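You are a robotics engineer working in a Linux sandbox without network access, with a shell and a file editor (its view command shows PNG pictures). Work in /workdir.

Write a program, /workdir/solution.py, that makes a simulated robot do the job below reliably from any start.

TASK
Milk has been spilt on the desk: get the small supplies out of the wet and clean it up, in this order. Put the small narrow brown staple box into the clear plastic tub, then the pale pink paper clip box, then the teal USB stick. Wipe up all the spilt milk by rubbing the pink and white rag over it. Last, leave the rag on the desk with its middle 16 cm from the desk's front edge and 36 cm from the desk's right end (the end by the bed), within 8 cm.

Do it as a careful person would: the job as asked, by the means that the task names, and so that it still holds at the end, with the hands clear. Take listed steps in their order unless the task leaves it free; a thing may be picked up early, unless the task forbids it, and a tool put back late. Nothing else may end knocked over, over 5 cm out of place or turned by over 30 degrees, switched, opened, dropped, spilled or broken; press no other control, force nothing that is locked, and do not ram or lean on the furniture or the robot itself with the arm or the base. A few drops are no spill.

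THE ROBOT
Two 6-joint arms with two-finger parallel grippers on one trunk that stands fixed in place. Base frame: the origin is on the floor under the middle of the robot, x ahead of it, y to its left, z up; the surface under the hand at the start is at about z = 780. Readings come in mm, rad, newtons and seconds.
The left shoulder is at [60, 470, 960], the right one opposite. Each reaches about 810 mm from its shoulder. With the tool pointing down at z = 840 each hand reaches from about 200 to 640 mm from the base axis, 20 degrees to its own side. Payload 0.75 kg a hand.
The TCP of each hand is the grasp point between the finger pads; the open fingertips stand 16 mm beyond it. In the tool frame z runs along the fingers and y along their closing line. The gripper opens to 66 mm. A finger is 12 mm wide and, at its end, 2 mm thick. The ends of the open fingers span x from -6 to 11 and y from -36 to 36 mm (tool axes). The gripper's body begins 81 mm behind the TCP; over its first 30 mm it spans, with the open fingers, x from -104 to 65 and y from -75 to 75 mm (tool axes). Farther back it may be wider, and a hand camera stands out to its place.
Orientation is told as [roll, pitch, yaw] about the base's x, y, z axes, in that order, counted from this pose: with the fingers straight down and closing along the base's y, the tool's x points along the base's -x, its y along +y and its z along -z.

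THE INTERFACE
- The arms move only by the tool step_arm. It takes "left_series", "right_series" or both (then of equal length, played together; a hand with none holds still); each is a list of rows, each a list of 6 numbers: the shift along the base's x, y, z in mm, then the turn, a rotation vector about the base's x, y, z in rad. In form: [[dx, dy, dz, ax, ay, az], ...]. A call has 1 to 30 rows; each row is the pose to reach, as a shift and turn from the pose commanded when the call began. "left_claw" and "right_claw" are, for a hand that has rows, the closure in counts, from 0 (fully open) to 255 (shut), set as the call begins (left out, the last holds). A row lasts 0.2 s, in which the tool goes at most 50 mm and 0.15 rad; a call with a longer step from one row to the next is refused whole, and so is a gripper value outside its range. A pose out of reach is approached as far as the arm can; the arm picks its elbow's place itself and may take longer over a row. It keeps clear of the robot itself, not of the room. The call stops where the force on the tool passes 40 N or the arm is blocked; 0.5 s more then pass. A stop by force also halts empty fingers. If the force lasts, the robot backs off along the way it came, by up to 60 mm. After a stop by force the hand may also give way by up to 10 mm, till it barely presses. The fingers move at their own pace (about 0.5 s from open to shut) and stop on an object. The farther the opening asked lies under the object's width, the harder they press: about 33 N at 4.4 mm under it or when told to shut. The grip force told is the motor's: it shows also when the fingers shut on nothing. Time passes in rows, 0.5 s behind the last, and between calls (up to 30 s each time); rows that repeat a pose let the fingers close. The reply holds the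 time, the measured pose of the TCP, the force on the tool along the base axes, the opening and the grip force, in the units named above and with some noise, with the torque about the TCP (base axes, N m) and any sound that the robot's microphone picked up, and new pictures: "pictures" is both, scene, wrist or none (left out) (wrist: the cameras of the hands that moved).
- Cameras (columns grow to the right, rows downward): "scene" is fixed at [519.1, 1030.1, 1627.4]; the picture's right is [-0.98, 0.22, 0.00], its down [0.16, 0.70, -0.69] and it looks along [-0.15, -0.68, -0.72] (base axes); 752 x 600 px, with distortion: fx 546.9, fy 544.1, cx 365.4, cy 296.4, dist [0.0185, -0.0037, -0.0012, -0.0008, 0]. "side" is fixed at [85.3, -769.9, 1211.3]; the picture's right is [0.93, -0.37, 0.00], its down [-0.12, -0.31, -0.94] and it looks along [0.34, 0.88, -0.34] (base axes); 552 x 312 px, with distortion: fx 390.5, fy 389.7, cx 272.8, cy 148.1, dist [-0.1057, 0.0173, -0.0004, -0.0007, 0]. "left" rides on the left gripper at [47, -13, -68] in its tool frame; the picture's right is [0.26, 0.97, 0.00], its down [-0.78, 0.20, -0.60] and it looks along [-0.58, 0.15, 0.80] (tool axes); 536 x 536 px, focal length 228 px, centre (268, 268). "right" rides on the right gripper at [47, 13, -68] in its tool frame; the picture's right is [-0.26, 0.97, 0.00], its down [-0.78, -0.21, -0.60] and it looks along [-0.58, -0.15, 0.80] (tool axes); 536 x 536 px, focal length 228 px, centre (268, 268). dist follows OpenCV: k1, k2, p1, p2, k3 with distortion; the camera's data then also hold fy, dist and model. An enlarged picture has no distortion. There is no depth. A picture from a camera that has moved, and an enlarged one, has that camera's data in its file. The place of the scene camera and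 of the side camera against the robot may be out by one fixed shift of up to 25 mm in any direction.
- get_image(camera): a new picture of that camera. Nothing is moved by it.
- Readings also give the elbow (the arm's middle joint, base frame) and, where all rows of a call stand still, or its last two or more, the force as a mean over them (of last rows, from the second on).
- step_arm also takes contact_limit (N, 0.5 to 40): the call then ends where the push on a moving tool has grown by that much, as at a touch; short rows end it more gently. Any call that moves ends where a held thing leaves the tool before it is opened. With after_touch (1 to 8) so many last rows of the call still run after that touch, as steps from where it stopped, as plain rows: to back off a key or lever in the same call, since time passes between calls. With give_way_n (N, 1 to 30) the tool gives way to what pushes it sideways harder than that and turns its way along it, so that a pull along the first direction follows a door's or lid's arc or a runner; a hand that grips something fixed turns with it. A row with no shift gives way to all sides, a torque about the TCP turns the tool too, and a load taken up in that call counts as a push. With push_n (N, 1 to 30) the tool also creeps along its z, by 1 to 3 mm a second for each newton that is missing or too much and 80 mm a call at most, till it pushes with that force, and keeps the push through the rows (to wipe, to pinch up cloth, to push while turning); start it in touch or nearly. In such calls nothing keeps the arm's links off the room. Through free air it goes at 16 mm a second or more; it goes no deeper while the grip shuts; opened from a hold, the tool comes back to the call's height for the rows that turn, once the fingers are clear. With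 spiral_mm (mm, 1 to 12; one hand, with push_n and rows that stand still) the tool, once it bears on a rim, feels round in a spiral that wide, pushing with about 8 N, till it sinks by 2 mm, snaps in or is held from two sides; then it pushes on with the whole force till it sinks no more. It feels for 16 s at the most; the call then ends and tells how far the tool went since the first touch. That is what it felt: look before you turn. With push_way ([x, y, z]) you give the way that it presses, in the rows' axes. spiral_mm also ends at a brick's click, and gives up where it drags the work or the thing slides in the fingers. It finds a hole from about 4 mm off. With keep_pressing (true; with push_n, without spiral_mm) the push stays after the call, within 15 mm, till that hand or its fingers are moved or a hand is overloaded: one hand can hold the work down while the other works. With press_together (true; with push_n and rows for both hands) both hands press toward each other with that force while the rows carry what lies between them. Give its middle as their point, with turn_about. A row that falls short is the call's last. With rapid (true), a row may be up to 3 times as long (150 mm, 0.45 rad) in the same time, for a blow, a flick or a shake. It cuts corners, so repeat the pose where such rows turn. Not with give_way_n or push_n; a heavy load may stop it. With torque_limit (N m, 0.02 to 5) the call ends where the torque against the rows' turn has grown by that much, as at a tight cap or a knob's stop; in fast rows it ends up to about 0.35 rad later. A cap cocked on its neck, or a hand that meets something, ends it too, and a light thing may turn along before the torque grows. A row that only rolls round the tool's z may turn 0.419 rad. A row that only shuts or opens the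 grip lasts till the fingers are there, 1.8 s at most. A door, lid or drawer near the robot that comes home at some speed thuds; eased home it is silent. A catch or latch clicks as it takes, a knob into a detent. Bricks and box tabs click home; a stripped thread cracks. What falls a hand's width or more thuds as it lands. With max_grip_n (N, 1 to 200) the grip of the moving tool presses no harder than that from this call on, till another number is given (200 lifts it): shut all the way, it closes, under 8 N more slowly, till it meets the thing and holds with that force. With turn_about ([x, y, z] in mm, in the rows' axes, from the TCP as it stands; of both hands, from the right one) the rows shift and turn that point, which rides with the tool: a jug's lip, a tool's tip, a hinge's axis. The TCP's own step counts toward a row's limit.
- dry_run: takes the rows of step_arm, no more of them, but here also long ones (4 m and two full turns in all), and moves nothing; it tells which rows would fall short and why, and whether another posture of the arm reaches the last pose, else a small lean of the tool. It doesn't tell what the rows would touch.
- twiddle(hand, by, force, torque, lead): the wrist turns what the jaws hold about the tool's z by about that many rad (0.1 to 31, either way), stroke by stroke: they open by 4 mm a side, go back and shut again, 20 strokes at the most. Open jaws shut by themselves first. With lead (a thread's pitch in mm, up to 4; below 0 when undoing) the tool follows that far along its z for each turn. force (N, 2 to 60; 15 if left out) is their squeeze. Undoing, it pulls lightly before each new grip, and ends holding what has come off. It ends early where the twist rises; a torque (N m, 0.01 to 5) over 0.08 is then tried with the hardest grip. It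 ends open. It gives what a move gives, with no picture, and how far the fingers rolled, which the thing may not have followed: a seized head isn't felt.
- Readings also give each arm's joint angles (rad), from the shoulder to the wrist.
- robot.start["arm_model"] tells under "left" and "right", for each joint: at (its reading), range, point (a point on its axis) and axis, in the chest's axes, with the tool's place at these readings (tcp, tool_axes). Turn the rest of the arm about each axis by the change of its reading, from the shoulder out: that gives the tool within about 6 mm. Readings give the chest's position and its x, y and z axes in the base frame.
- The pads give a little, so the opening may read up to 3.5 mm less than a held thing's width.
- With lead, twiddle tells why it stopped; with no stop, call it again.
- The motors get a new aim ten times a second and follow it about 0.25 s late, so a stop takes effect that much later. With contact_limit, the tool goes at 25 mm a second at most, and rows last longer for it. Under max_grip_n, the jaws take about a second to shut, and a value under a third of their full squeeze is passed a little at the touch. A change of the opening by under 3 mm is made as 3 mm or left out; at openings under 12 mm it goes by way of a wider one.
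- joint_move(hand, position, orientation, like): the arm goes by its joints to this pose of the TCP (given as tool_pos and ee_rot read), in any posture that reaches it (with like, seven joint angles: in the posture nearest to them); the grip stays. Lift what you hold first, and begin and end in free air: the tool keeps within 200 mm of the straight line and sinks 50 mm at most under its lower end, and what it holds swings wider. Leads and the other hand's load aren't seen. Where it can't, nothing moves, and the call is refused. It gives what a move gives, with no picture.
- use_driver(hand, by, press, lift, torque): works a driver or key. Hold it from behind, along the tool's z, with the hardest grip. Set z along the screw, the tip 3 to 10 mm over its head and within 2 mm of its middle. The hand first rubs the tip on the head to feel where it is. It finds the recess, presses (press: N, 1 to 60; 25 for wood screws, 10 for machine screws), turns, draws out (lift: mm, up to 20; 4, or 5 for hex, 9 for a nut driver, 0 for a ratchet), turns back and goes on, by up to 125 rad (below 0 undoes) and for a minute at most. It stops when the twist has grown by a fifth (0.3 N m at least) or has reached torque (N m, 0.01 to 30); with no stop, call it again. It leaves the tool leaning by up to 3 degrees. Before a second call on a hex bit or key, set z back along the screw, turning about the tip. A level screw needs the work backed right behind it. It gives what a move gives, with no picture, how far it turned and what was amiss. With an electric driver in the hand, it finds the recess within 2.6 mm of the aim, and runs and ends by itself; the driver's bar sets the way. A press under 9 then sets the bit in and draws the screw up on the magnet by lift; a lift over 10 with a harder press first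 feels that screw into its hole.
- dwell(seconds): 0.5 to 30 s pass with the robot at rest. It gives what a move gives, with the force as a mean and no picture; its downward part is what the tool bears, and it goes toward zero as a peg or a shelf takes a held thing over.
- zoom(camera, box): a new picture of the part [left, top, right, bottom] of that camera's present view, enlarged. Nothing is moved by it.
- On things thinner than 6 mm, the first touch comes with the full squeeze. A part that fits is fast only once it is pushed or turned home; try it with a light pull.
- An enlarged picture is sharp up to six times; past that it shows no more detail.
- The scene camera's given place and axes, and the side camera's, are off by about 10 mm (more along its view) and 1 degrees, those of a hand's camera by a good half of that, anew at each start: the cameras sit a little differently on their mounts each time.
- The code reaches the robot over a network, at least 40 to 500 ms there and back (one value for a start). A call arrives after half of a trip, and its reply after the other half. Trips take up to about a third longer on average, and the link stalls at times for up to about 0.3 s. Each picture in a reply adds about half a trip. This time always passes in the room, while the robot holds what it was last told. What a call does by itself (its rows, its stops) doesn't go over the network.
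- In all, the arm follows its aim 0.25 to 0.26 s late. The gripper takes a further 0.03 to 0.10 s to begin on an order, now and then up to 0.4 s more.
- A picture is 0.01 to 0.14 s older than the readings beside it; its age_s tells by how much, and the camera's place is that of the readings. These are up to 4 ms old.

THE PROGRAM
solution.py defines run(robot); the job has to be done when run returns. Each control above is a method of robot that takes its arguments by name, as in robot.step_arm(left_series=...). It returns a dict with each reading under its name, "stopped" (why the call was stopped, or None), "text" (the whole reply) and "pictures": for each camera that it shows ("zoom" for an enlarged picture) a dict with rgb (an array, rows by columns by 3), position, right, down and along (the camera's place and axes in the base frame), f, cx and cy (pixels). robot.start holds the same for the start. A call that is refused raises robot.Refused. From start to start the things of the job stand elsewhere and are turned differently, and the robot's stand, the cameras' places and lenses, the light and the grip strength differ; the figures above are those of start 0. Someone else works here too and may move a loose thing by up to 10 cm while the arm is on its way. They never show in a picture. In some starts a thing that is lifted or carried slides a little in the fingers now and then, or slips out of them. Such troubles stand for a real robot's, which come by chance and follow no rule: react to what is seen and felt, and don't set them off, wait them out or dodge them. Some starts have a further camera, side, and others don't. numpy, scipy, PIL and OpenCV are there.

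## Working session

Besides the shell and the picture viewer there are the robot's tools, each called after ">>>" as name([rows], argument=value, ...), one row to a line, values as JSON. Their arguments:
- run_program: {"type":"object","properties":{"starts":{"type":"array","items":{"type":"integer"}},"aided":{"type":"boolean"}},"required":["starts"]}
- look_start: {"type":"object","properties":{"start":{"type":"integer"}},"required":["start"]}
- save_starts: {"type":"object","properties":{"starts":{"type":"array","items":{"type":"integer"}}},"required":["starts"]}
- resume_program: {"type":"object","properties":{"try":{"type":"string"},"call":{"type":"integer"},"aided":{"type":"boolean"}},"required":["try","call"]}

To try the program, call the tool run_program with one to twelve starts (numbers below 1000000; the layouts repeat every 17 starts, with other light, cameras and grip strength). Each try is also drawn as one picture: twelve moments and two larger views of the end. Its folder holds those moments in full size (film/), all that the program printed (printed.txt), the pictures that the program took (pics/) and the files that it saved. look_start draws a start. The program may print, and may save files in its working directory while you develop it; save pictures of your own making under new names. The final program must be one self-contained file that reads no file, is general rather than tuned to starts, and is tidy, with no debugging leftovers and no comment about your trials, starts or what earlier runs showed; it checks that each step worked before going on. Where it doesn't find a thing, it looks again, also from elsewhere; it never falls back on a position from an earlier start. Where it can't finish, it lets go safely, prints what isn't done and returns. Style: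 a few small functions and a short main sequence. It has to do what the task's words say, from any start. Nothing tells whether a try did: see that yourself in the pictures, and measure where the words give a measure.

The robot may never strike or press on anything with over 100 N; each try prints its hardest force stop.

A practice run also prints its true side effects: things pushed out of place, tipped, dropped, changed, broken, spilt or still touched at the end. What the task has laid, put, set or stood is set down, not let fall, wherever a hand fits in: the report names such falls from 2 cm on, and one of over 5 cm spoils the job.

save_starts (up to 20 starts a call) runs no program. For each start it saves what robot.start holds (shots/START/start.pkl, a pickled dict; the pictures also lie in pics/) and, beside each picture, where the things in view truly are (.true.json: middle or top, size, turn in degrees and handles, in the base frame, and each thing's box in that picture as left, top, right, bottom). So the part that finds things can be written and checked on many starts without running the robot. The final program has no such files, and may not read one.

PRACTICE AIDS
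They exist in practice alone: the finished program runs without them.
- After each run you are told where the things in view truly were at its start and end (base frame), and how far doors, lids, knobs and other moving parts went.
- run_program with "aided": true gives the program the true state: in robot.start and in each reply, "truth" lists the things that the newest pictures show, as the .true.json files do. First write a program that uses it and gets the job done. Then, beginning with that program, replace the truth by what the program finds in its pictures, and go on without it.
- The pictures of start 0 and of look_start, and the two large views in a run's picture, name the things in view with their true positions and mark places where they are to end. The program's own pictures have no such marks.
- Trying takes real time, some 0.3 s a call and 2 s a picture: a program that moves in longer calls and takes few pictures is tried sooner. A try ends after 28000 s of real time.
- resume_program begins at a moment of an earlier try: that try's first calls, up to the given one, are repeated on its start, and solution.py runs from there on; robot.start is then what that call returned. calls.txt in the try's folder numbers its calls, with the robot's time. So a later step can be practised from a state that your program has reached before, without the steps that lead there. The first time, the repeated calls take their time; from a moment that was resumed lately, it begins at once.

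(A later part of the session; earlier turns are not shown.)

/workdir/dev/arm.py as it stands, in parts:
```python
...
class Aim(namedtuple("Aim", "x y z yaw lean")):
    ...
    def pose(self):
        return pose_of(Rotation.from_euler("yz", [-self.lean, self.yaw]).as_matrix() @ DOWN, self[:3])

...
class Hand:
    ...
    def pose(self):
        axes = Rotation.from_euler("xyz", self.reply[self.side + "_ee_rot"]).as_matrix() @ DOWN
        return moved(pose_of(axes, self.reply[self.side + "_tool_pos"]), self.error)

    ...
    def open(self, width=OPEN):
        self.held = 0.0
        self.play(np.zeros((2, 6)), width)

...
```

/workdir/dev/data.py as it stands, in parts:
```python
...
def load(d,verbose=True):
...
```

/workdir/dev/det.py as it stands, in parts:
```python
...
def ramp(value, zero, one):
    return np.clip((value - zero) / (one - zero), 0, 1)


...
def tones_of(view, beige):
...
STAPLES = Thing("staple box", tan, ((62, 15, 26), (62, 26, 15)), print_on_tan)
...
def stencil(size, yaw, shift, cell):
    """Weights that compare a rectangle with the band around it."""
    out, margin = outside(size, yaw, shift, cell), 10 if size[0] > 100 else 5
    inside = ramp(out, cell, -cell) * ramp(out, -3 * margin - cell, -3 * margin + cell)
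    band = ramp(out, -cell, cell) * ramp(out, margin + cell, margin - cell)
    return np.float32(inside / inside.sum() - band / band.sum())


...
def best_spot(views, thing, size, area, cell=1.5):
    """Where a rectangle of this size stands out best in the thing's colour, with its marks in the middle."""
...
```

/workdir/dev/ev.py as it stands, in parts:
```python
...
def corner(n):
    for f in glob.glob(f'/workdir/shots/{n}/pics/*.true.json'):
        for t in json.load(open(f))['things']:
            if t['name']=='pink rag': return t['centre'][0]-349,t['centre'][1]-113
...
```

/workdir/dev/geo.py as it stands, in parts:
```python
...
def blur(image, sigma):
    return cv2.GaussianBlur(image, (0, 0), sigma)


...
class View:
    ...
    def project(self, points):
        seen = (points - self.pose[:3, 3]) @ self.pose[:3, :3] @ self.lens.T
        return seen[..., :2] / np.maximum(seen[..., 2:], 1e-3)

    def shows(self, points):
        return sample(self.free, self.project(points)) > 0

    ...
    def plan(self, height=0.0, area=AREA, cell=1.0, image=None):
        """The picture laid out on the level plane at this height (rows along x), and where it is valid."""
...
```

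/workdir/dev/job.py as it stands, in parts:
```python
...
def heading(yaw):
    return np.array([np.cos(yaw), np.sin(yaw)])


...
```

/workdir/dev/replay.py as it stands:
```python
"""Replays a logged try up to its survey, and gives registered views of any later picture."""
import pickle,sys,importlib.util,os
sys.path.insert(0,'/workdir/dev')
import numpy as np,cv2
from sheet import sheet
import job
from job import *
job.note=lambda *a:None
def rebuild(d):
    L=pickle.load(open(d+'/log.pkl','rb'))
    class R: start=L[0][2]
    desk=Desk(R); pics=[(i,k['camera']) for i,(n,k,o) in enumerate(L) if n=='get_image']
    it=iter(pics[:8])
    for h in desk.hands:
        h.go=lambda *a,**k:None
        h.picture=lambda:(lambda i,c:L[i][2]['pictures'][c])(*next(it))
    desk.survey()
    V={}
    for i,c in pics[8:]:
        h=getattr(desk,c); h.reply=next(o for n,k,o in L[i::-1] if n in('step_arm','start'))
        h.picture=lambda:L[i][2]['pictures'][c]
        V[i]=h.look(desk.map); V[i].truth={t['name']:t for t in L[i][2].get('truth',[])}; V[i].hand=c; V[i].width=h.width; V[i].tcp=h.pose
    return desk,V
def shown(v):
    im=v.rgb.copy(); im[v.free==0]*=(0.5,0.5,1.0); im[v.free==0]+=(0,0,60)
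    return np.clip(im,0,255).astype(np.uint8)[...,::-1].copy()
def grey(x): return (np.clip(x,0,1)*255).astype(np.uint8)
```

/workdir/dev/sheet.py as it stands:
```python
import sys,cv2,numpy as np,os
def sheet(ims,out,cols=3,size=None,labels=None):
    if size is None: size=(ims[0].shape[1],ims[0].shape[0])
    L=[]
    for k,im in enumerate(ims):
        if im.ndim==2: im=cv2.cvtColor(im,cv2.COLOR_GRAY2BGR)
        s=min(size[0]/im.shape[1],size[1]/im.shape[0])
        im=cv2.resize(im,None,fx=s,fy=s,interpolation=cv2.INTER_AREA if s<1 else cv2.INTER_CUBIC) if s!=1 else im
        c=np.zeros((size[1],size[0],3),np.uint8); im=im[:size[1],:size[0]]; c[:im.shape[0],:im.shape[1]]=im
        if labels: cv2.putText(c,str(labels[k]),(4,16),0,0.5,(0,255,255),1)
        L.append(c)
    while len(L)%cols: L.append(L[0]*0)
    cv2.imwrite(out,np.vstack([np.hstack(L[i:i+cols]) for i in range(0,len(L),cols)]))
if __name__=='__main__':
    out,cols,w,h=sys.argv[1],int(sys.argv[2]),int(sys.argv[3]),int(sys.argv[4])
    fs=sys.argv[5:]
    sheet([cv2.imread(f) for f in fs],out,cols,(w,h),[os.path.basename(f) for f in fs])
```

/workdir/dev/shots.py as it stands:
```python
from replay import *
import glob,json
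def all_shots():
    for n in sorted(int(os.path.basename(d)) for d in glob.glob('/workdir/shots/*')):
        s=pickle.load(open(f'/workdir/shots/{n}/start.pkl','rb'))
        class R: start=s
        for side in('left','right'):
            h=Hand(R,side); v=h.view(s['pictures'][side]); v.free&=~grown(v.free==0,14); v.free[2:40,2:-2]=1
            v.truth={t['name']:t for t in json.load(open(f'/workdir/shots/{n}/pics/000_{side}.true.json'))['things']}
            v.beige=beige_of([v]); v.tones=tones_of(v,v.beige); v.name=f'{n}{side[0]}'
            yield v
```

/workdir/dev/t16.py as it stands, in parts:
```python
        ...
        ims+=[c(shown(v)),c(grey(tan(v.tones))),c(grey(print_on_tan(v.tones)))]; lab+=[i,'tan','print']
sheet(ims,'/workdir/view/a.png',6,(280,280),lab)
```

```bash
cd /workdir/dev; cat > cache.py <<'E'
"""Caches the registered views of logged runs."""
from replay import *
import glob
for d in sorted(glob.glob('/workdir/runs/*/log.pkl')):
    d=os.path.dirname(d); name=os.path.basename(d); out=f'/workdir/view/cache/{name}.pkl'
    if os.path.exists(out) or name<'007' or name.startswith('012'): continue
    desk,V=rebuild(d)
    L=pickle.load(open(d+'/log.pkl','rb'))
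    for k,v in enumerate(desk.views): v.beige=desk.hands[k//4].beige
    for v in V.values(): v.beige=getattr(desk,v.hand).beige
    for v in (*desk.views,*V.values()): v.tones=None; v.rgb=v.rgb.astype(np.uint8)
    truth={}
    for n,k,o in L[:18]:
        truth.update({t['name']:t for t in o.get('truth',[])})
    pickle.dump(dict(survey=desk.views,V=V,area=desk.area,corner=desk.corner,truth=truth),open(out,'wb')); print(name,len(V))
E
mkdir -p ../view/cache; rm -f ../view/012*.pkl; time python3 cache.py; cat ev.py
```

```text
007_start3 21
007_start5 17
008_start10 48
008_start14 24
013_start1 22
013_start10 20
013_start14 19
013_start6 22
from shots import *
import det,time,multiprocessing as mp
NM={'staple box':STAPLES,'paper clip box':CLIPS,'usb stick':STICK,'clear tub':TUB}
def corner(n):
    for f in glob.glob(f'/workdir/shots/{n}/pics/*.true.json'):
        for t in json.load(open(f))['things']:
            if t['name']=='pink rag': return t['centre'][0]-349,t['centre'][1]-113
def trial(v,name,fn):
    """true score (None if not fully in view) and best false score"""
    c=corner(v.name[:-1]) or (220,-380); area=(int(c[0]-10),int(c[0]+340),int(c[1]),560)
    t=v.truth.get(name); th=NM[name]; ts=None; free=v.free.copy(); spot=None
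    if t and 'box' in t:
        l,tp,r,b=t['box']
        if l>3 and tp>3 and r<533 and v.free[tp:b,l:r].mean()>0.97:
            m=np.zeros_like(free); g=25; m[max(tp-g,0):b+g,max(l-g,0):r+g]=1; v.free=free*m
            a=t['centre']; spot=fn(th,[v],(int(a[0]-150),int(a[0]+150),int(a[1]-150),int(a[1]+150))); ts=spot.score
        v.free=free.copy(); v.free[max(tp-3,0):b+3,max(l-3,0):r+3]=0
    f=fn(th,[v],area); v.free=free
    return v.name,ts,f.score,f.place-c,spot
def report(R,k=6):
    T=sorted((r[1],r[0]) for r in R if r[1] is not None); F=sorted(((r[2],r[0],r[3].round().astype(int).tolist()) for r in R),reverse=True)
    print(' true n=%d median %.2f'%(len(T),T[len(T)//2][0]),' '.join('%s:%.2f'%(n,s) for s,n in T[:k]))
    print(' false median %.2f'%F[len(F)//2][0],' '.join('%s:%.2f%s'%(n,s,p) for s,n,p in F[:k]))
if __name__=='__main__':
    cv2.setNumThreads(2)
    R={n:[] for n in sys.argv[1:]}
    for v in all_shots():
        for n in R: R[n].append(trial(v,n,locate))
    for n in R: print(n); report(R[n])
real	0m41.229s
user	0m47.156s
sys	0m1.273s
```

```bash
cd /workdir/dev; cat > t17.py <<'E'
"""colour of the staple box's top against the beige, in all logged views"""
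from shots import *
import matplotlib; matplotlib.use('Agg')
E
python3 -c "import matplotlib" 2>&1; cat > t17.py <<'E'
from shots import *
def logged():
    for f in sorted(glob.glob('/workdir/view/cache/*.pkl')):
        D=pickle.load(open(f,'rb'))
        for i,v in [*[('s%d'%k,v) for k,v in enumerate(D['survey'])],*D['V'].items()]:
            if not hasattr(v,'truth'): v.truth=D['truth']
            v.rgb=v.rgb.astype(np.float32); v.tones=tones_of(v,v.beige); v.name=os.path.basename(f)[:-4].replace('_start','_')+':'+str(i); v.area=D['area']; v.corner=D['corner']
            yield v
if __name__=='__main__':
    ims=[];lab=[];seen=set()
    for v in logged():
        t=v.truth.get('staple box')
        if not t or t['centre'][2]>795 or getattr(v,'width',66)<60: continue
        c=np.array(t['centre']); a=(int(c[0]-45),int(c[0]+45),int(c[1]-45),int(c[1]+45))
        flat,valid=v.plan(26,a,0.6)
        if valid[40:110,40:110].mean()<0.9: continue
        key=(v.name[4:].split(':')[0],tuple((v.pose[:3,3]/25).astype(int)),tuple(c))
        if key in seen: continue
        seen.add(key)
        ims.append((flat*valid[...,None])[...,::-1].clip(0,255).astype(np.uint8)); lab.append(v.name[2:])
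    print(len(ims)); sheet(ims[:120],'/workdir/view/a.png',12,(150,150),lab)
E
python3 t17.py
```

```text
Traceback (most recent call last):
  File "<string>", line 1, in <module>
    import matplotlib
ModuleNotFoundError: No module named 'matplotlib'
63
```

View /workdir/view/a.png

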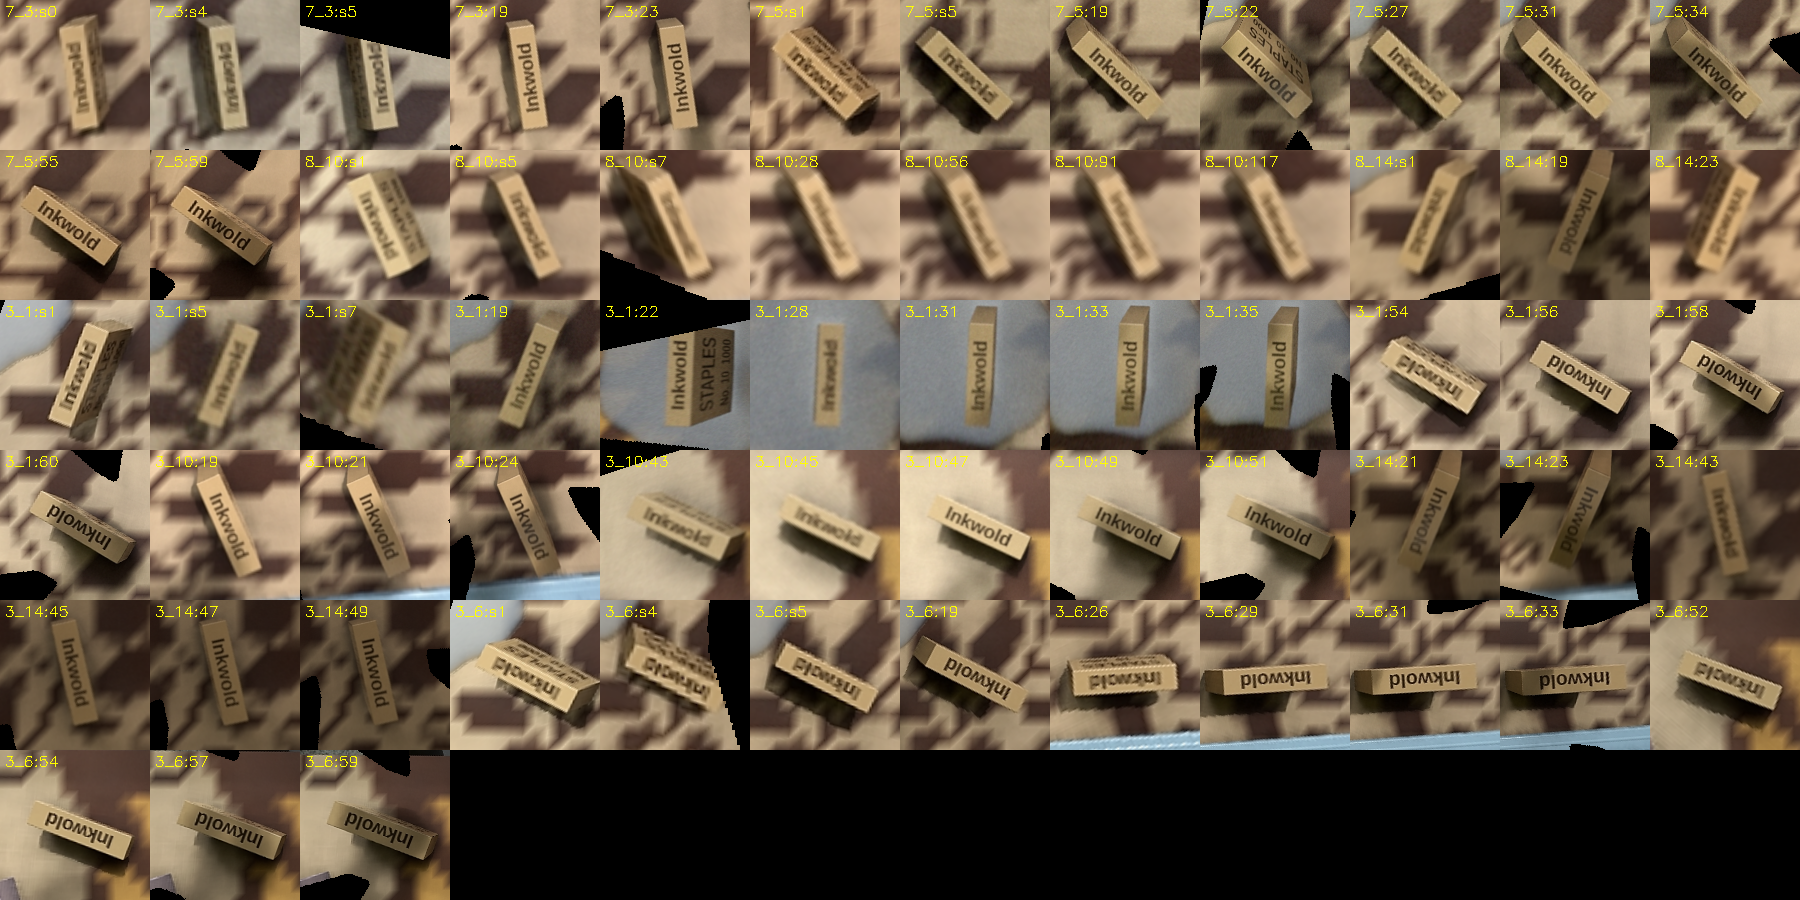

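```bash
cd /workdir/dev; cat > t18.py <<'E'
from t17 import *
print(cv2.__version__)
out=[]
for v in logged():
    if v.name not in('013_10:21','013_1:56','013_6:54','007_5:55','007_3:23','013_1:22','007_5:22'): continue
    t=v.truth['staple box']; c=np.array(t['centre']); a=(int(c[0]-45),int(c[0]+45),int(c[1]-45),int(c[1]+45))
    s=best_spot([v],STAPLES,STAPLES.sizes[0],a)
    flat,_=v.plan(26,(s.place[0]-50,s.place[0]+50.1,s.place[1]-50,s.place[1]+50.1),0.125)
    M=cv2.getRotationMatrix2D((400,400),90-np.radians(0)-t['yaw'],1)
    im=cv2.warpAffine(flat,M,(800,800))[320:480,100:700][...,::-1].clip(0,255).astype(np.uint8).copy()
    for x in range(-30,31,10): cv2.line(im,(300+8*x,0),(300+8*x,14),(0,255,0),1)
    for y in range(-5,6,5): cv2.line(im,(0,80+8*y),(24,80+8*y),(0,255,0),1)
    out.append(im)
for font in (0,2):
    im=np.full((160,600),200,np.uint8); cv2.putText(im,'Inkwold',(120,112),font,3.05,0,8,cv2.LINE_AA); out.append(im)
sheet(out,'/workdir/view/a.png',2)
E
python3 t18.py
```

```text
4.12.0
```

View /workdir/view/a.png

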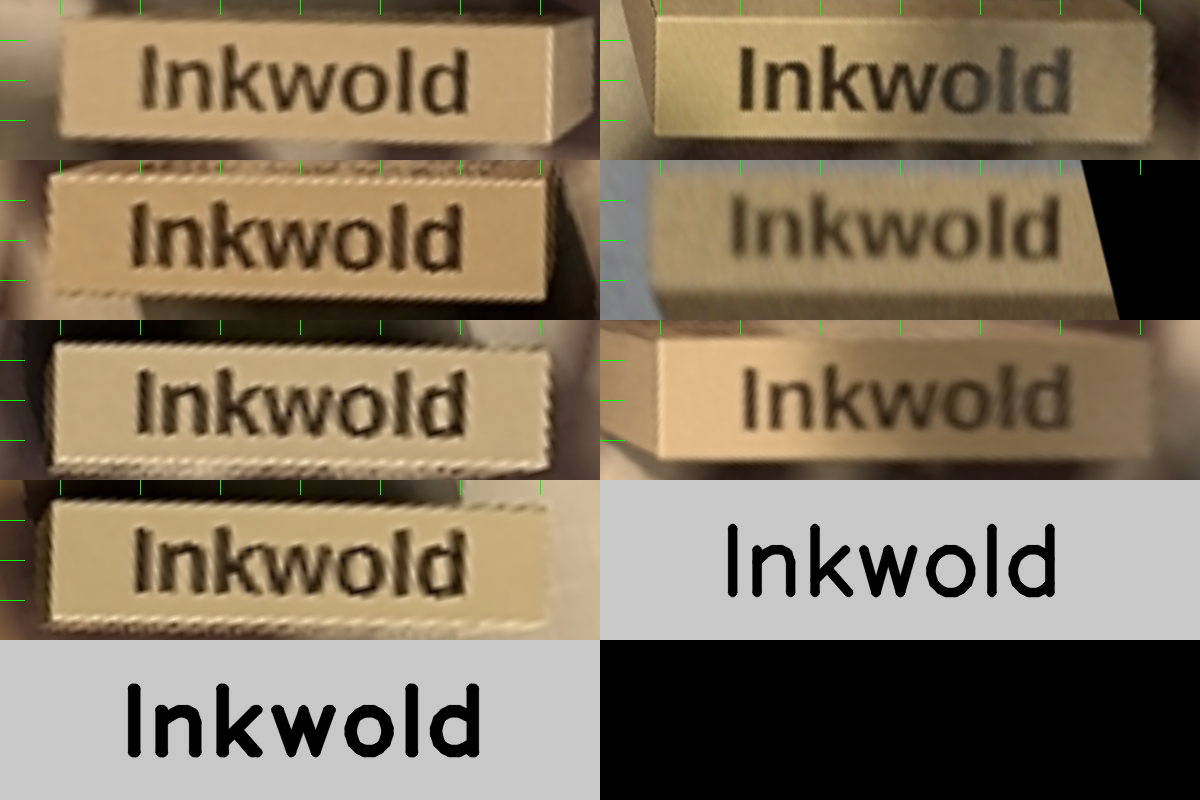

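```bash
cd /workdir/dev; cat > t19.py <<'E'
from t17 import *
import multiprocessing as mp
cv2.setNumThreads(1)
def soft(t):
    return (ramp(t.yellow, -0.03, 0.10) * ramp(t.yellow, 0.45, 0.30) * ramp(t.red - 0.4 * t.yellow, 0.09, 0.04)
            * ramp(t.red - 0.4 * t.yellow, -0.14, -0.07))
LAB=cv2.putText(np.zeros((640,640),np.float32),'Inkwold',(148,352),0,3.05,1,9)
def lab(yaw,cell,sig):
    n=int(30/cell); M=cv2.getRotationMatrix2D((320,320),np.degrees(yaw)-90,1/(8*cell)); M[:,2]+=n-320
    return cv2.warpAffine(blur(LAB,8*sig),M,(2*n+1,2*n+1))
def F(im,w): return cv2.filter2D(im,-1,np.float32(w),borderType=cv2.BORDER_CONSTANT)
def ev(views,f,h,area,cell):
    tot=cnt=0
    for v in views:
        fl,va=v.plan(h,area,cell,np.float32(f(v.tones))); tot=tot+fl*va; cnt=cnt+va
    return np.float32(tot/np.maximum(cnt,1)),cnt>0
def cues(views,area,cell=1.0):
    ink,seen=ev(views,lambda t:np.minimum(t.ink,0.5),26,area,cell); col,_=ev(views,soft,26,area,cell); ink=blur(ink,0.6)
    best=np.full(ink.shape,-1,np.float32); C=np.zeros((4,)+ink.shape,np.float32); n=int(30/cell)
    x,y=np.mgrid[-n:n+1,-n:n+1]*cell
    for yaw in np.radians(range(0,180,6)):
        out=np.maximum(abs(x*np.cos(yaw)+y*np.sin(yaw))-27,abs(y*np.cos(yaw)-x*np.sin(yaw))-6); W=ramp(out,.5,-.5); W/=W.sum()
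        sd=np.sqrt(np.maximum(F(ink*ink,W)-F(ink,W)**2,0)+0.02**2); cm=F(col,W); cc=F(col,stencil((62,15),yaw,(0,0),cell))
        for k in (0,np.pi):
            T=lab(yaw+k,cell,1.1); T=T-(T*W).sum(); T=T*W/np.sqrt((T*T*W).sum())
            r=F(ink,T)/sd; s=r*ramp(cm,0.05,0.3); m=s>best; best[m]=s[m]
            for i,c in enumerate((r,cm,cc,sd)): C[i][m]=c[m]
    return best,C
def job(v):
    t=v.truth.get('staple box'); area=getattr(v,'area',None)
    if area is None:
        from ev import corner
        c=corner(v.name[:-1]) or (220,-380); area=(int(c[0]-10),int(c[0]+340),int(c[1]),560)
    area=(area[0],area[0]+360,area[2],area[3])
    best,C=cues([v],area); X,Y=np.mgrid[:best.shape[0],:best.shape[1]]; P=np.dstack([X+area[0],Y+area[2],X*0+806.]); near=np.zeros(best.shape,bool); full=False
    if t and 'box' in t:
        px=v.project(P); l,tp,r,b=t['box']; near=(px[...,0]>l-3)&(px[...,0]<r+3)&(px[...,1]>tp-3)&(px[...,1]<b+3)
        full=l>3 and tp>3 and r<533 and v.free[tp:b,l:r].mean()>0.97
    elif t:
        d=np.hypot(*(P[...,:2]-t['centre'][:2]).transpose(2,0,1)); near=d<50
        c=np.array(t['centre'])+(0,0,13); h=np.r_[heading(np.radians(t['yaw'])),0]
        full=v.shows(c+np.outer([-28,0,28],h)).all() and np.linalg.norm((c-v.pose[:3,3])[:2])<2*(v.pose[2,3]-806) and t['centre'][2]<799
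    def top(m):
        i=np.unravel_index(np.where(m,best,-1).argmax(),best.shape); return [best[i],*C[(slice(None),)+i],*(P[i][:2]-(t['centre'][:2] if t and 'box' not in t else np.zeros(2))),np.linalg.norm(P[i]-v.pose[:3,3])]
    return v.name,top(near) if full and near.any() else None,top(~near)
if __name__=='__main__':
    with mp.Pool(2) as p: R=list(p.imap(job,itertools.chain(logged(),all_shots())))
    pickle.dump(R,open('/workdir/view/r.pkl','wb'))
    f=lambda n,r:print(' ',n,' '.join('%.2f'%x for x in r[:5]),np.round(r[5:]).astype(int))
    T=sorted((r for r in R if r[1]),key=lambda r:r[1][0]); print('true',len(T),np.percentile([r[1][0] for r in T],[5,25,50,75]).round(2),'score ncc colour contrast sd')
    for r in T[:22]: f(r[0],r[1])
    Fa=sorted(R,key=lambda r:-r[2][0]); print('false',np.percentile([r[2][0] for r in R],[50,90,99]).round(2))
    for r in Fa[:14]: f(r[0],r[2])
E
time python3 t19.py
```

```text
Still running in the background as job /tmp/bash_jobs.1000/415ae05beb11 (pid 3647).
```

```bash
cat /tmp/bash_jobs.1000/415ae05beb11/std*
```

```text
real	9m53.262s
user	19m27.205s
sys	0m4.806s
true 171 [0.72 0.85 0.86 0.88] score ncc colour contrast sd
  158r 0.21 0.44 0.17 0.07 0.04 [390 -23 334]
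  121r 0.32 0.32 0.34 0.07 0.05 [-47  10 402]
  120l 0.47 0.47 0.31 0.05 0.03 [396 -61 347]
  178l 0.53 0.53 0.42 0.18 0.05 [390 -36 338]
  007_3:109 0.60 0.60 0.62 0.47 0.11 [  2  -1 176]
  127l 0.66 0.66 0.67 0.30 0.14 [409 -50 333]
  125l 0.68 0.68 0.76 0.21 0.09 [416 -41 369]
  008_14:s5 0.70 0.70 0.72 0.24 0.11 [ -3   2 352]
  144r 0.70 0.70 0.67 0.25 0.12 [398 -25 376]
  007_3:79 0.74 0.74 0.38 0.27 0.05 [  3   7 310]
  007_3:96 0.75 0.75 0.41 0.31 0.05 [  4   7 301]
  013_14:21 0.76 0.76 0.93 0.22 0.09 [ -2   2 136]
  013_1:35 0.79 0.79 0.90 0.54 0.11 [  0   1 102]
  013_1:33 0.80 0.80 0.98 0.67 0.10 [  0   2 131]
  007_3:47 0.80 0.80 0.87 0.70 0.07 [  4   5 263]
  013_14:23 0.80 0.80 0.61 0.02 0.09 [ -3   2 106]
  141r 0.81 0.81 1.00 0.56 0.08 [432  -6 351]
  5r 0.82 0.82 0.99 0.58 0.09 [432 -10 358]
  134l 0.82 0.82 1.00 0.45 0.10 [431  75 383]
  013_1:19 0.82 0.82 1.00 0.60 0.09 [  0   1 171]
  013_1:s1 0.82 0.82 0.97 0.49 0.11 [  0   1 386]
  013_10:43 0.83 0.83 0.79 0.25 0.10 [  1   2 345]
false [0.67 0.74 0.78]
  013_10:104 0.83 0.83 0.32 0.07 0.17 [  91 -544  421]
  147l 0.82 0.82 0.44 0.09 0.17 [279 331 418]
  007_3:91 0.82 0.82 0.37 0.17 0.20 [ 117 -195  318]
  007_3:76 0.81 0.81 0.38 0.18 0.20 [ 121 -201  292]
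  110l 0.79 0.79 0.51 0.07 0.17 [419 378 433]
  144l 0.78 0.78 0.35 0.16 0.14 [351  38 302]
  150l 0.78 0.78 0.33 0.09 0.16 [273 384 416]
  118l 0.78 0.78 0.30 -0.09 0.08 [363 194 396]
  013_14:s5 0.78 0.78 0.56 0.12 0.14 [ -22 -291  381]
  172l 0.78 0.78 0.30 -0.07 0.09 [363 172 397]
  137l 0.78 0.78 0.30 -0.08 0.10 [379 188 394]
  10l 0.77 0.77 0.30 -0.10 0.07 [374 136 361]
  171l 0.77 0.77 0.31 -0.09 0.08 [391 187 388]
  008_14:s5 0.77 0.77 0.43 0.03 0.14 [ -18 -290  381]
```

```bash
cd /workdir/dev; cat > t20.py <<'E'
from t19 import *
import t19
def gate(t): return ramp(t.red-0.4*t.yellow,0.10,0.05)*ramp(t.yellow,-0.08,0.0)
FORM={
 'a':lambda r,g,cm,cc,co:ramp(r,0.4,0.9)*ramp(cm,0.2,0.8),
 'b':lambda r,g,cm,cc,co:ramp(g,0.3,0.85)*ramp(cm,0.2,0.8),
 'c':lambda r,g,cm,cc,co:ramp(g,0.3,0.85)*(ramp(cm,0.2,0.9)+ramp(cc,0,0.6))/2,
 'd':lambda r,g,cm,cc,co:ramp(r,0.4,0.9)*(ramp(cm,0.2,0.9)+ramp(cc,0,0.6))/2,
 'e':lambda r,g,cm,cc,co:ramp(g,0.3,0.85)*ramp(cc,-0.3,0.6),
 'f':lambda r,g,cm,cc,co:ramp(np.minimum(r,g+0.05),0.4,0.9)*ramp(cm,0.2,0.8),
}
def cues(views,area,cell=1.0):
    ink,seen=ev(views,lambda t:np.minimum(t.ink,0.5),26,area,cell); col,_=ev(views,soft,26,area,cell); ink=blur(ink,0.6)
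    gk=blur(ev(views,lambda t:np.minimum(t.ink,0.5)*gate(t),26,area,cell)[0],0.6)
    best={k:np.zeros(ink.shape,np.float32) for k in FORM}; n=int(30/cell)
    x,y=np.mgrid[-n:n+1,-n:n+1]*cell
    for yaw in np.radians(range(0,180,9)):
        out=np.maximum(abs(x*np.cos(yaw)+y*np.sin(yaw))-27,abs(y*np.cos(yaw)-x*np.sin(yaw))-6); W=ramp(out,.5,-.5); W/=W.sum()
        sd=np.sqrt(np.maximum(F(ink*ink,W)-F(ink,W)**2,0)+0.02**2); cm=F(col,W); cc=F(col,stencil((62,15),yaw,(0,0),cell))
        sg=np.sqrt(np.maximum(F(gk*gk,W)-F(gk,W)**2,0)+0.03**2); r=g=0
        for k in (0,np.pi):
            T=lab(yaw+k,cell,1.1); T=T-(T*W).sum(); T=T*W/np.sqrt((T*T*W).sum())
            r=np.maximum(r,F(ink,T)/sd); g=np.maximum(g,F(gk,T)/sg)
        for k in FORM: best[k]=np.maximum(best[k],FORM[k](r,g,cm,cc,0))
    return best
def regions(v):
    t=v.truth.get('staple box'); area=getattr(v,'area',None)
    if area is None:
        from ev import corner
        c=corner(v.name[:-1]) or (220,-380); area=(int(c[0]-10),int(c[0]+340),int(c[1]),560)
    area=(int(area[0]),int(area[0]+350),int(max(area[2],v.pose[1,3]-350)),int(min(area[3],v.pose[1,3]+350)))
    X,Y=np.mgrid[area[0]:area[1],area[2]:area[3]]; P=np.dstack([X,Y,X*0+806.]); near=np.zeros(X.shape,bool); full=False
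    if t and 'box' in t:
        px=v.project(P); l,tp,r,b=t['box']; near=(px[...,0]>l-3)&(px[...,0]<r+3)&(px[...,1]>tp-3)&(px[...,1]<b+3)
        full=l>3 and tp>3 and r<533 and v.free[tp:b,l:r].mean()>0.97
    elif t:
        d=np.hypot(*(P[...,:2]-t['centre'][:2]).transpose(2,0,1)); near=d<50
        c=np.array(t['centre'])+(0,0,13); h=np.r_[heading(np.radians(t['yaw'])),0]
        full=v.shows(c+np.outer([-28,0,28],h)).all() and np.linalg.norm((c-v.pose[:3,3])[:2])<2*(v.pose[2,3]-806) and t['centre'][2]<799
    return area,near,full and near.any()
def job(v):
    area,near,full=regions(v); B=cues([v],area)
    return v.name,{k:b[near].max() for k,b in B.items()} if full else None,{k:b[~near].max() for k,b in B.items()}
def some():
    for v in logged():
        if not v.name.startswith('008') or v.name[-2]=='s': yield v
    yield from all_shots()
if __name__=='__main__':
    with mp.Pool(2) as p: R=list(p.imap(job,some()))
    for k in FORM:
        T=sorted((r[1][k],r[0]) for r in R if r[1]); Fa=sorted(((r[2][k],r[0]) for r in R),reverse=True)
        print(k,'true',np.percentile([t[0] for t in T],[5,10,25,50]).round(2),' '.join('%s=%.2f'%(n,s) for s,n in T[:12]))
        print('  false',np.percentile([t[0] for t in Fa],[50,90,99]).round(2),' '.join('%s=%.2f'%(n,s) for s,n in Fa[:6]))
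E
time python3 t20.py
```

```text
a true [0.37 0.63 0.81 0.88] 121r=0.00 158r=0.00 120l=0.04 178l=0.13 007_3:79=0.21 007_3:96=0.24 007_3:109=0.27 127l=0.41 007_3:138=0.44 013_14:23=0.44 125l=0.51 144r=0.52
  false [0.18 0.37 0.54] 3r=0.61 169r=0.57 16r=0.55 013_14:s5=0.55 008_14:s5=0.54 125r=0.52
b true [0.36 0.72 0.88 0.95] 121r=0.00 158r=0.00 120l=0.12 007_3:79=0.13 007_3:96=0.15 178l=0.20 007_3:138=0.35 007_3:109=0.36 013_14:23=0.51 127l=0.55 125l=0.60 144r=0.63
  false [0.22 0.43 0.6 ] 3r=0.70 008_14:s5=0.67 013_14:s5=0.66 178r=0.62 171r=0.60 007_5:80=0.59
c true [0.29 0.53 0.75 0.83] 121r=0.00 158r=0.00 120l=0.10 007_3:79=0.15 178l=0.16 007_3:96=0.17 013_14:23=0.27 007_3:138=0.29 007_3:109=0.35 125l=0.37 127l=0.41 144r=0.45
  false [0.15 0.3  0.43] 007_5:80=0.51 3r=0.47 116r=0.46 169r=0.45 008_14:s5=0.43 16r=0.42
d true [0.28 0.47 0.7  0.78] 121r=0.00 158r=0.00 120l=0.03 178l=0.10 013_14:23=0.23 007_3:79=0.24 007_3:109=0.26 007_3:96=0.28 125l=0.31 127l=0.31 007_3:138=0.36 144r=0.37
  false [0.13 0.24 0.4 ] 169r=0.45 16r=0.42 3r=0.40 116r=0.40 007_5:80=0.40 141r=0.38
e true [0.34 0.51 0.69 0.81] 121r=0.00 158r=0.00 120l=0.12 178l=0.23 007_3:79=0.27 007_3:96=0.29 013_14:23=0.29 125l=0.36 013_14:21=0.40 007_3:109=0.42 007_3:138=0.42 127l=0.43
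  false [0.26 0.39 0.49] 007_5:80=0.65 160l=0.52 175r=0.50 124r=0.50 143l=0.48 007_3:91=0.48
f true [0.32 0.63 0.81 0.88] 121r=0.00 158r=0.00 120l=0.03 007_3:79=0.11 007_3:96=0.13 178l=0.13 007_3:109=0.27 007_3:138=0.34 127l=0.41 013_14:23=0.44 125l=0.51 144r=0.52
  false [0.13 0.35 0.52] 3r=0.61 013_14:s5=0.55 008_14:s5=0.54 169r=0.53 16r=0.52 178r=0.52
real	7m16.178s
user	14m9.521s
sys	0m2.674s
```

```bash
cd /workdir/dev; cat > t21.py <<'E'
from t20 import *
TR='121r 158r 120l 178l 007_3:79 007_3:109 127l 007_3:138 125l 144r'.split(); FA='3r 169r 16r 013_14:s5 125r 007_5:80 178r 116r'.split()
A=[];B=[];la=[];lb=[]
for v in some():
    if v.name not in TR+FA: continue
    area,near,full=regions(v); b=cues([v],area)['c']
    i=np.unravel_index(np.where(near if v.name in TR else ~near,b,-1).argmax(),b.shape); p=np.array([i[0]+area[0],i[1]+area[2],806.])
    if v.name in TR:
        t=v.truth['staple box']; px=np.reshape(t['box'],(2,2)).mean(0) if 'box' in t else v.project(np.array(t['centre']))
    else: px=v.project(p)
    x,y=np.int32(np.clip(px,50,486)); im=shown(v); cv2.circle(im,(int(px[0]),int(px[1])),1,(0,255,0),-1)
    (A if v.name in TR else B).append(im[y-50:y+50,x-50:x+50]); (la if v.name in TR else lb).append(v.name+(' T' if v.name in TR else ' F'))
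sheet(A+B,'/workdir/view/a.png',6,(250,250),la+lb)
E
python3 t21.py
```

```text
(no output)
```

View /workdir/view/a.png

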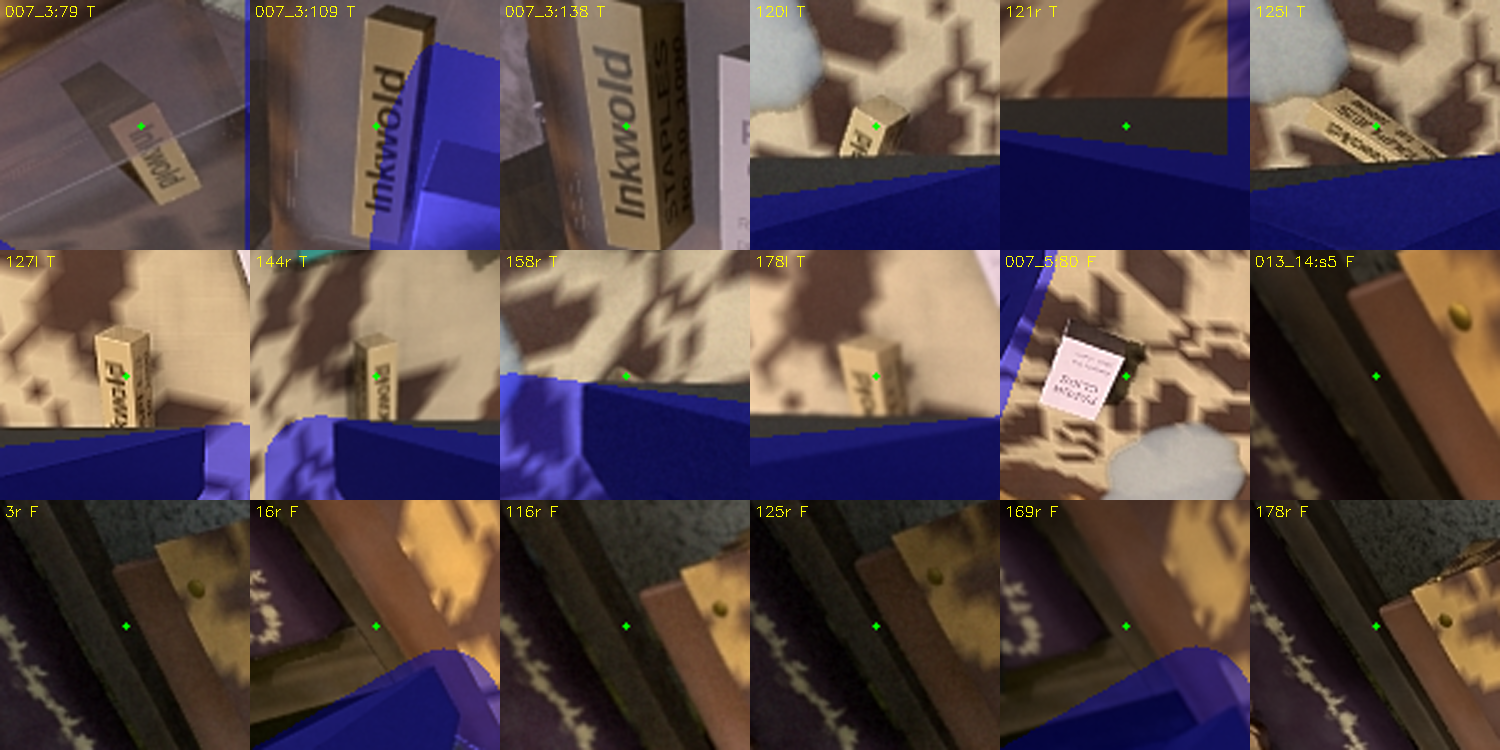

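```bash
cd /workdir/dev; cat > t22.py <<'E'
from t17 import *
out=[];lb=[]
for v in logged():
    if v.name not in('013_1:22','007_5:22','013_6:s1','013_1:s1','007_5:s1','007_3:138'): continue
    t=v.truth['staple box']; c=np.array(t['centre']); a=(int(c[0]-45),int(c[0]+45),int(c[1]-45),int(c[1]+45))
    s=best_spot([v],STAPLES,(62,15,c[2]-767),a); yaw=np.radians(t['yaw']); c[:2]=s.place
    h=np.r_[heading(yaw),0]; n=np.r_[heading(yaw+np.pi/2),0]; sg=np.sign(n@(v.pose[:3,3]-c)); n*=sg
    right=np.cross([0,0,1],n)
    Z,U=np.mgrid[20:-20:-0.125,-37.5:37.5:0.125]; P=c+7.5*n+U[...,None]*right+Z[...,None]*np.array([0,0,1])
    px=v.project(P).astype(np.float32); im=cv2.remap(v.rgb,px[...,0],px[...,1],cv2.INTER_CUBIC)*1.5
    im=im[...,::-1].clip(0,255).astype(np.uint8).copy()
    for x in range(-30,31,10): cv2.line(im,(300+8*x,0),(300+8*x,34),(0,255,0),1)
    for y in range(-15,16,5): cv2.line(im,(0,160+8*y),(34,160+8*y),(0,255,0),1)
    out.append(im); lb.append(v.name+' %d'%sg)
im=np.full((320,600),200,np.uint8); cv2.putText(im,'STAPLES',(105,160),0,3.05,0,9,cv2.LINE_AA); cv2.putText(im,'No. 10  1000',(105,225),0,1.8,0,6,cv2.LINE_AA); out.append(im); lb.append('')
sheet(out,'/workdir/view/a.png',3,None,lb)
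E
python3 t22.py
```

```text
(no output)
```

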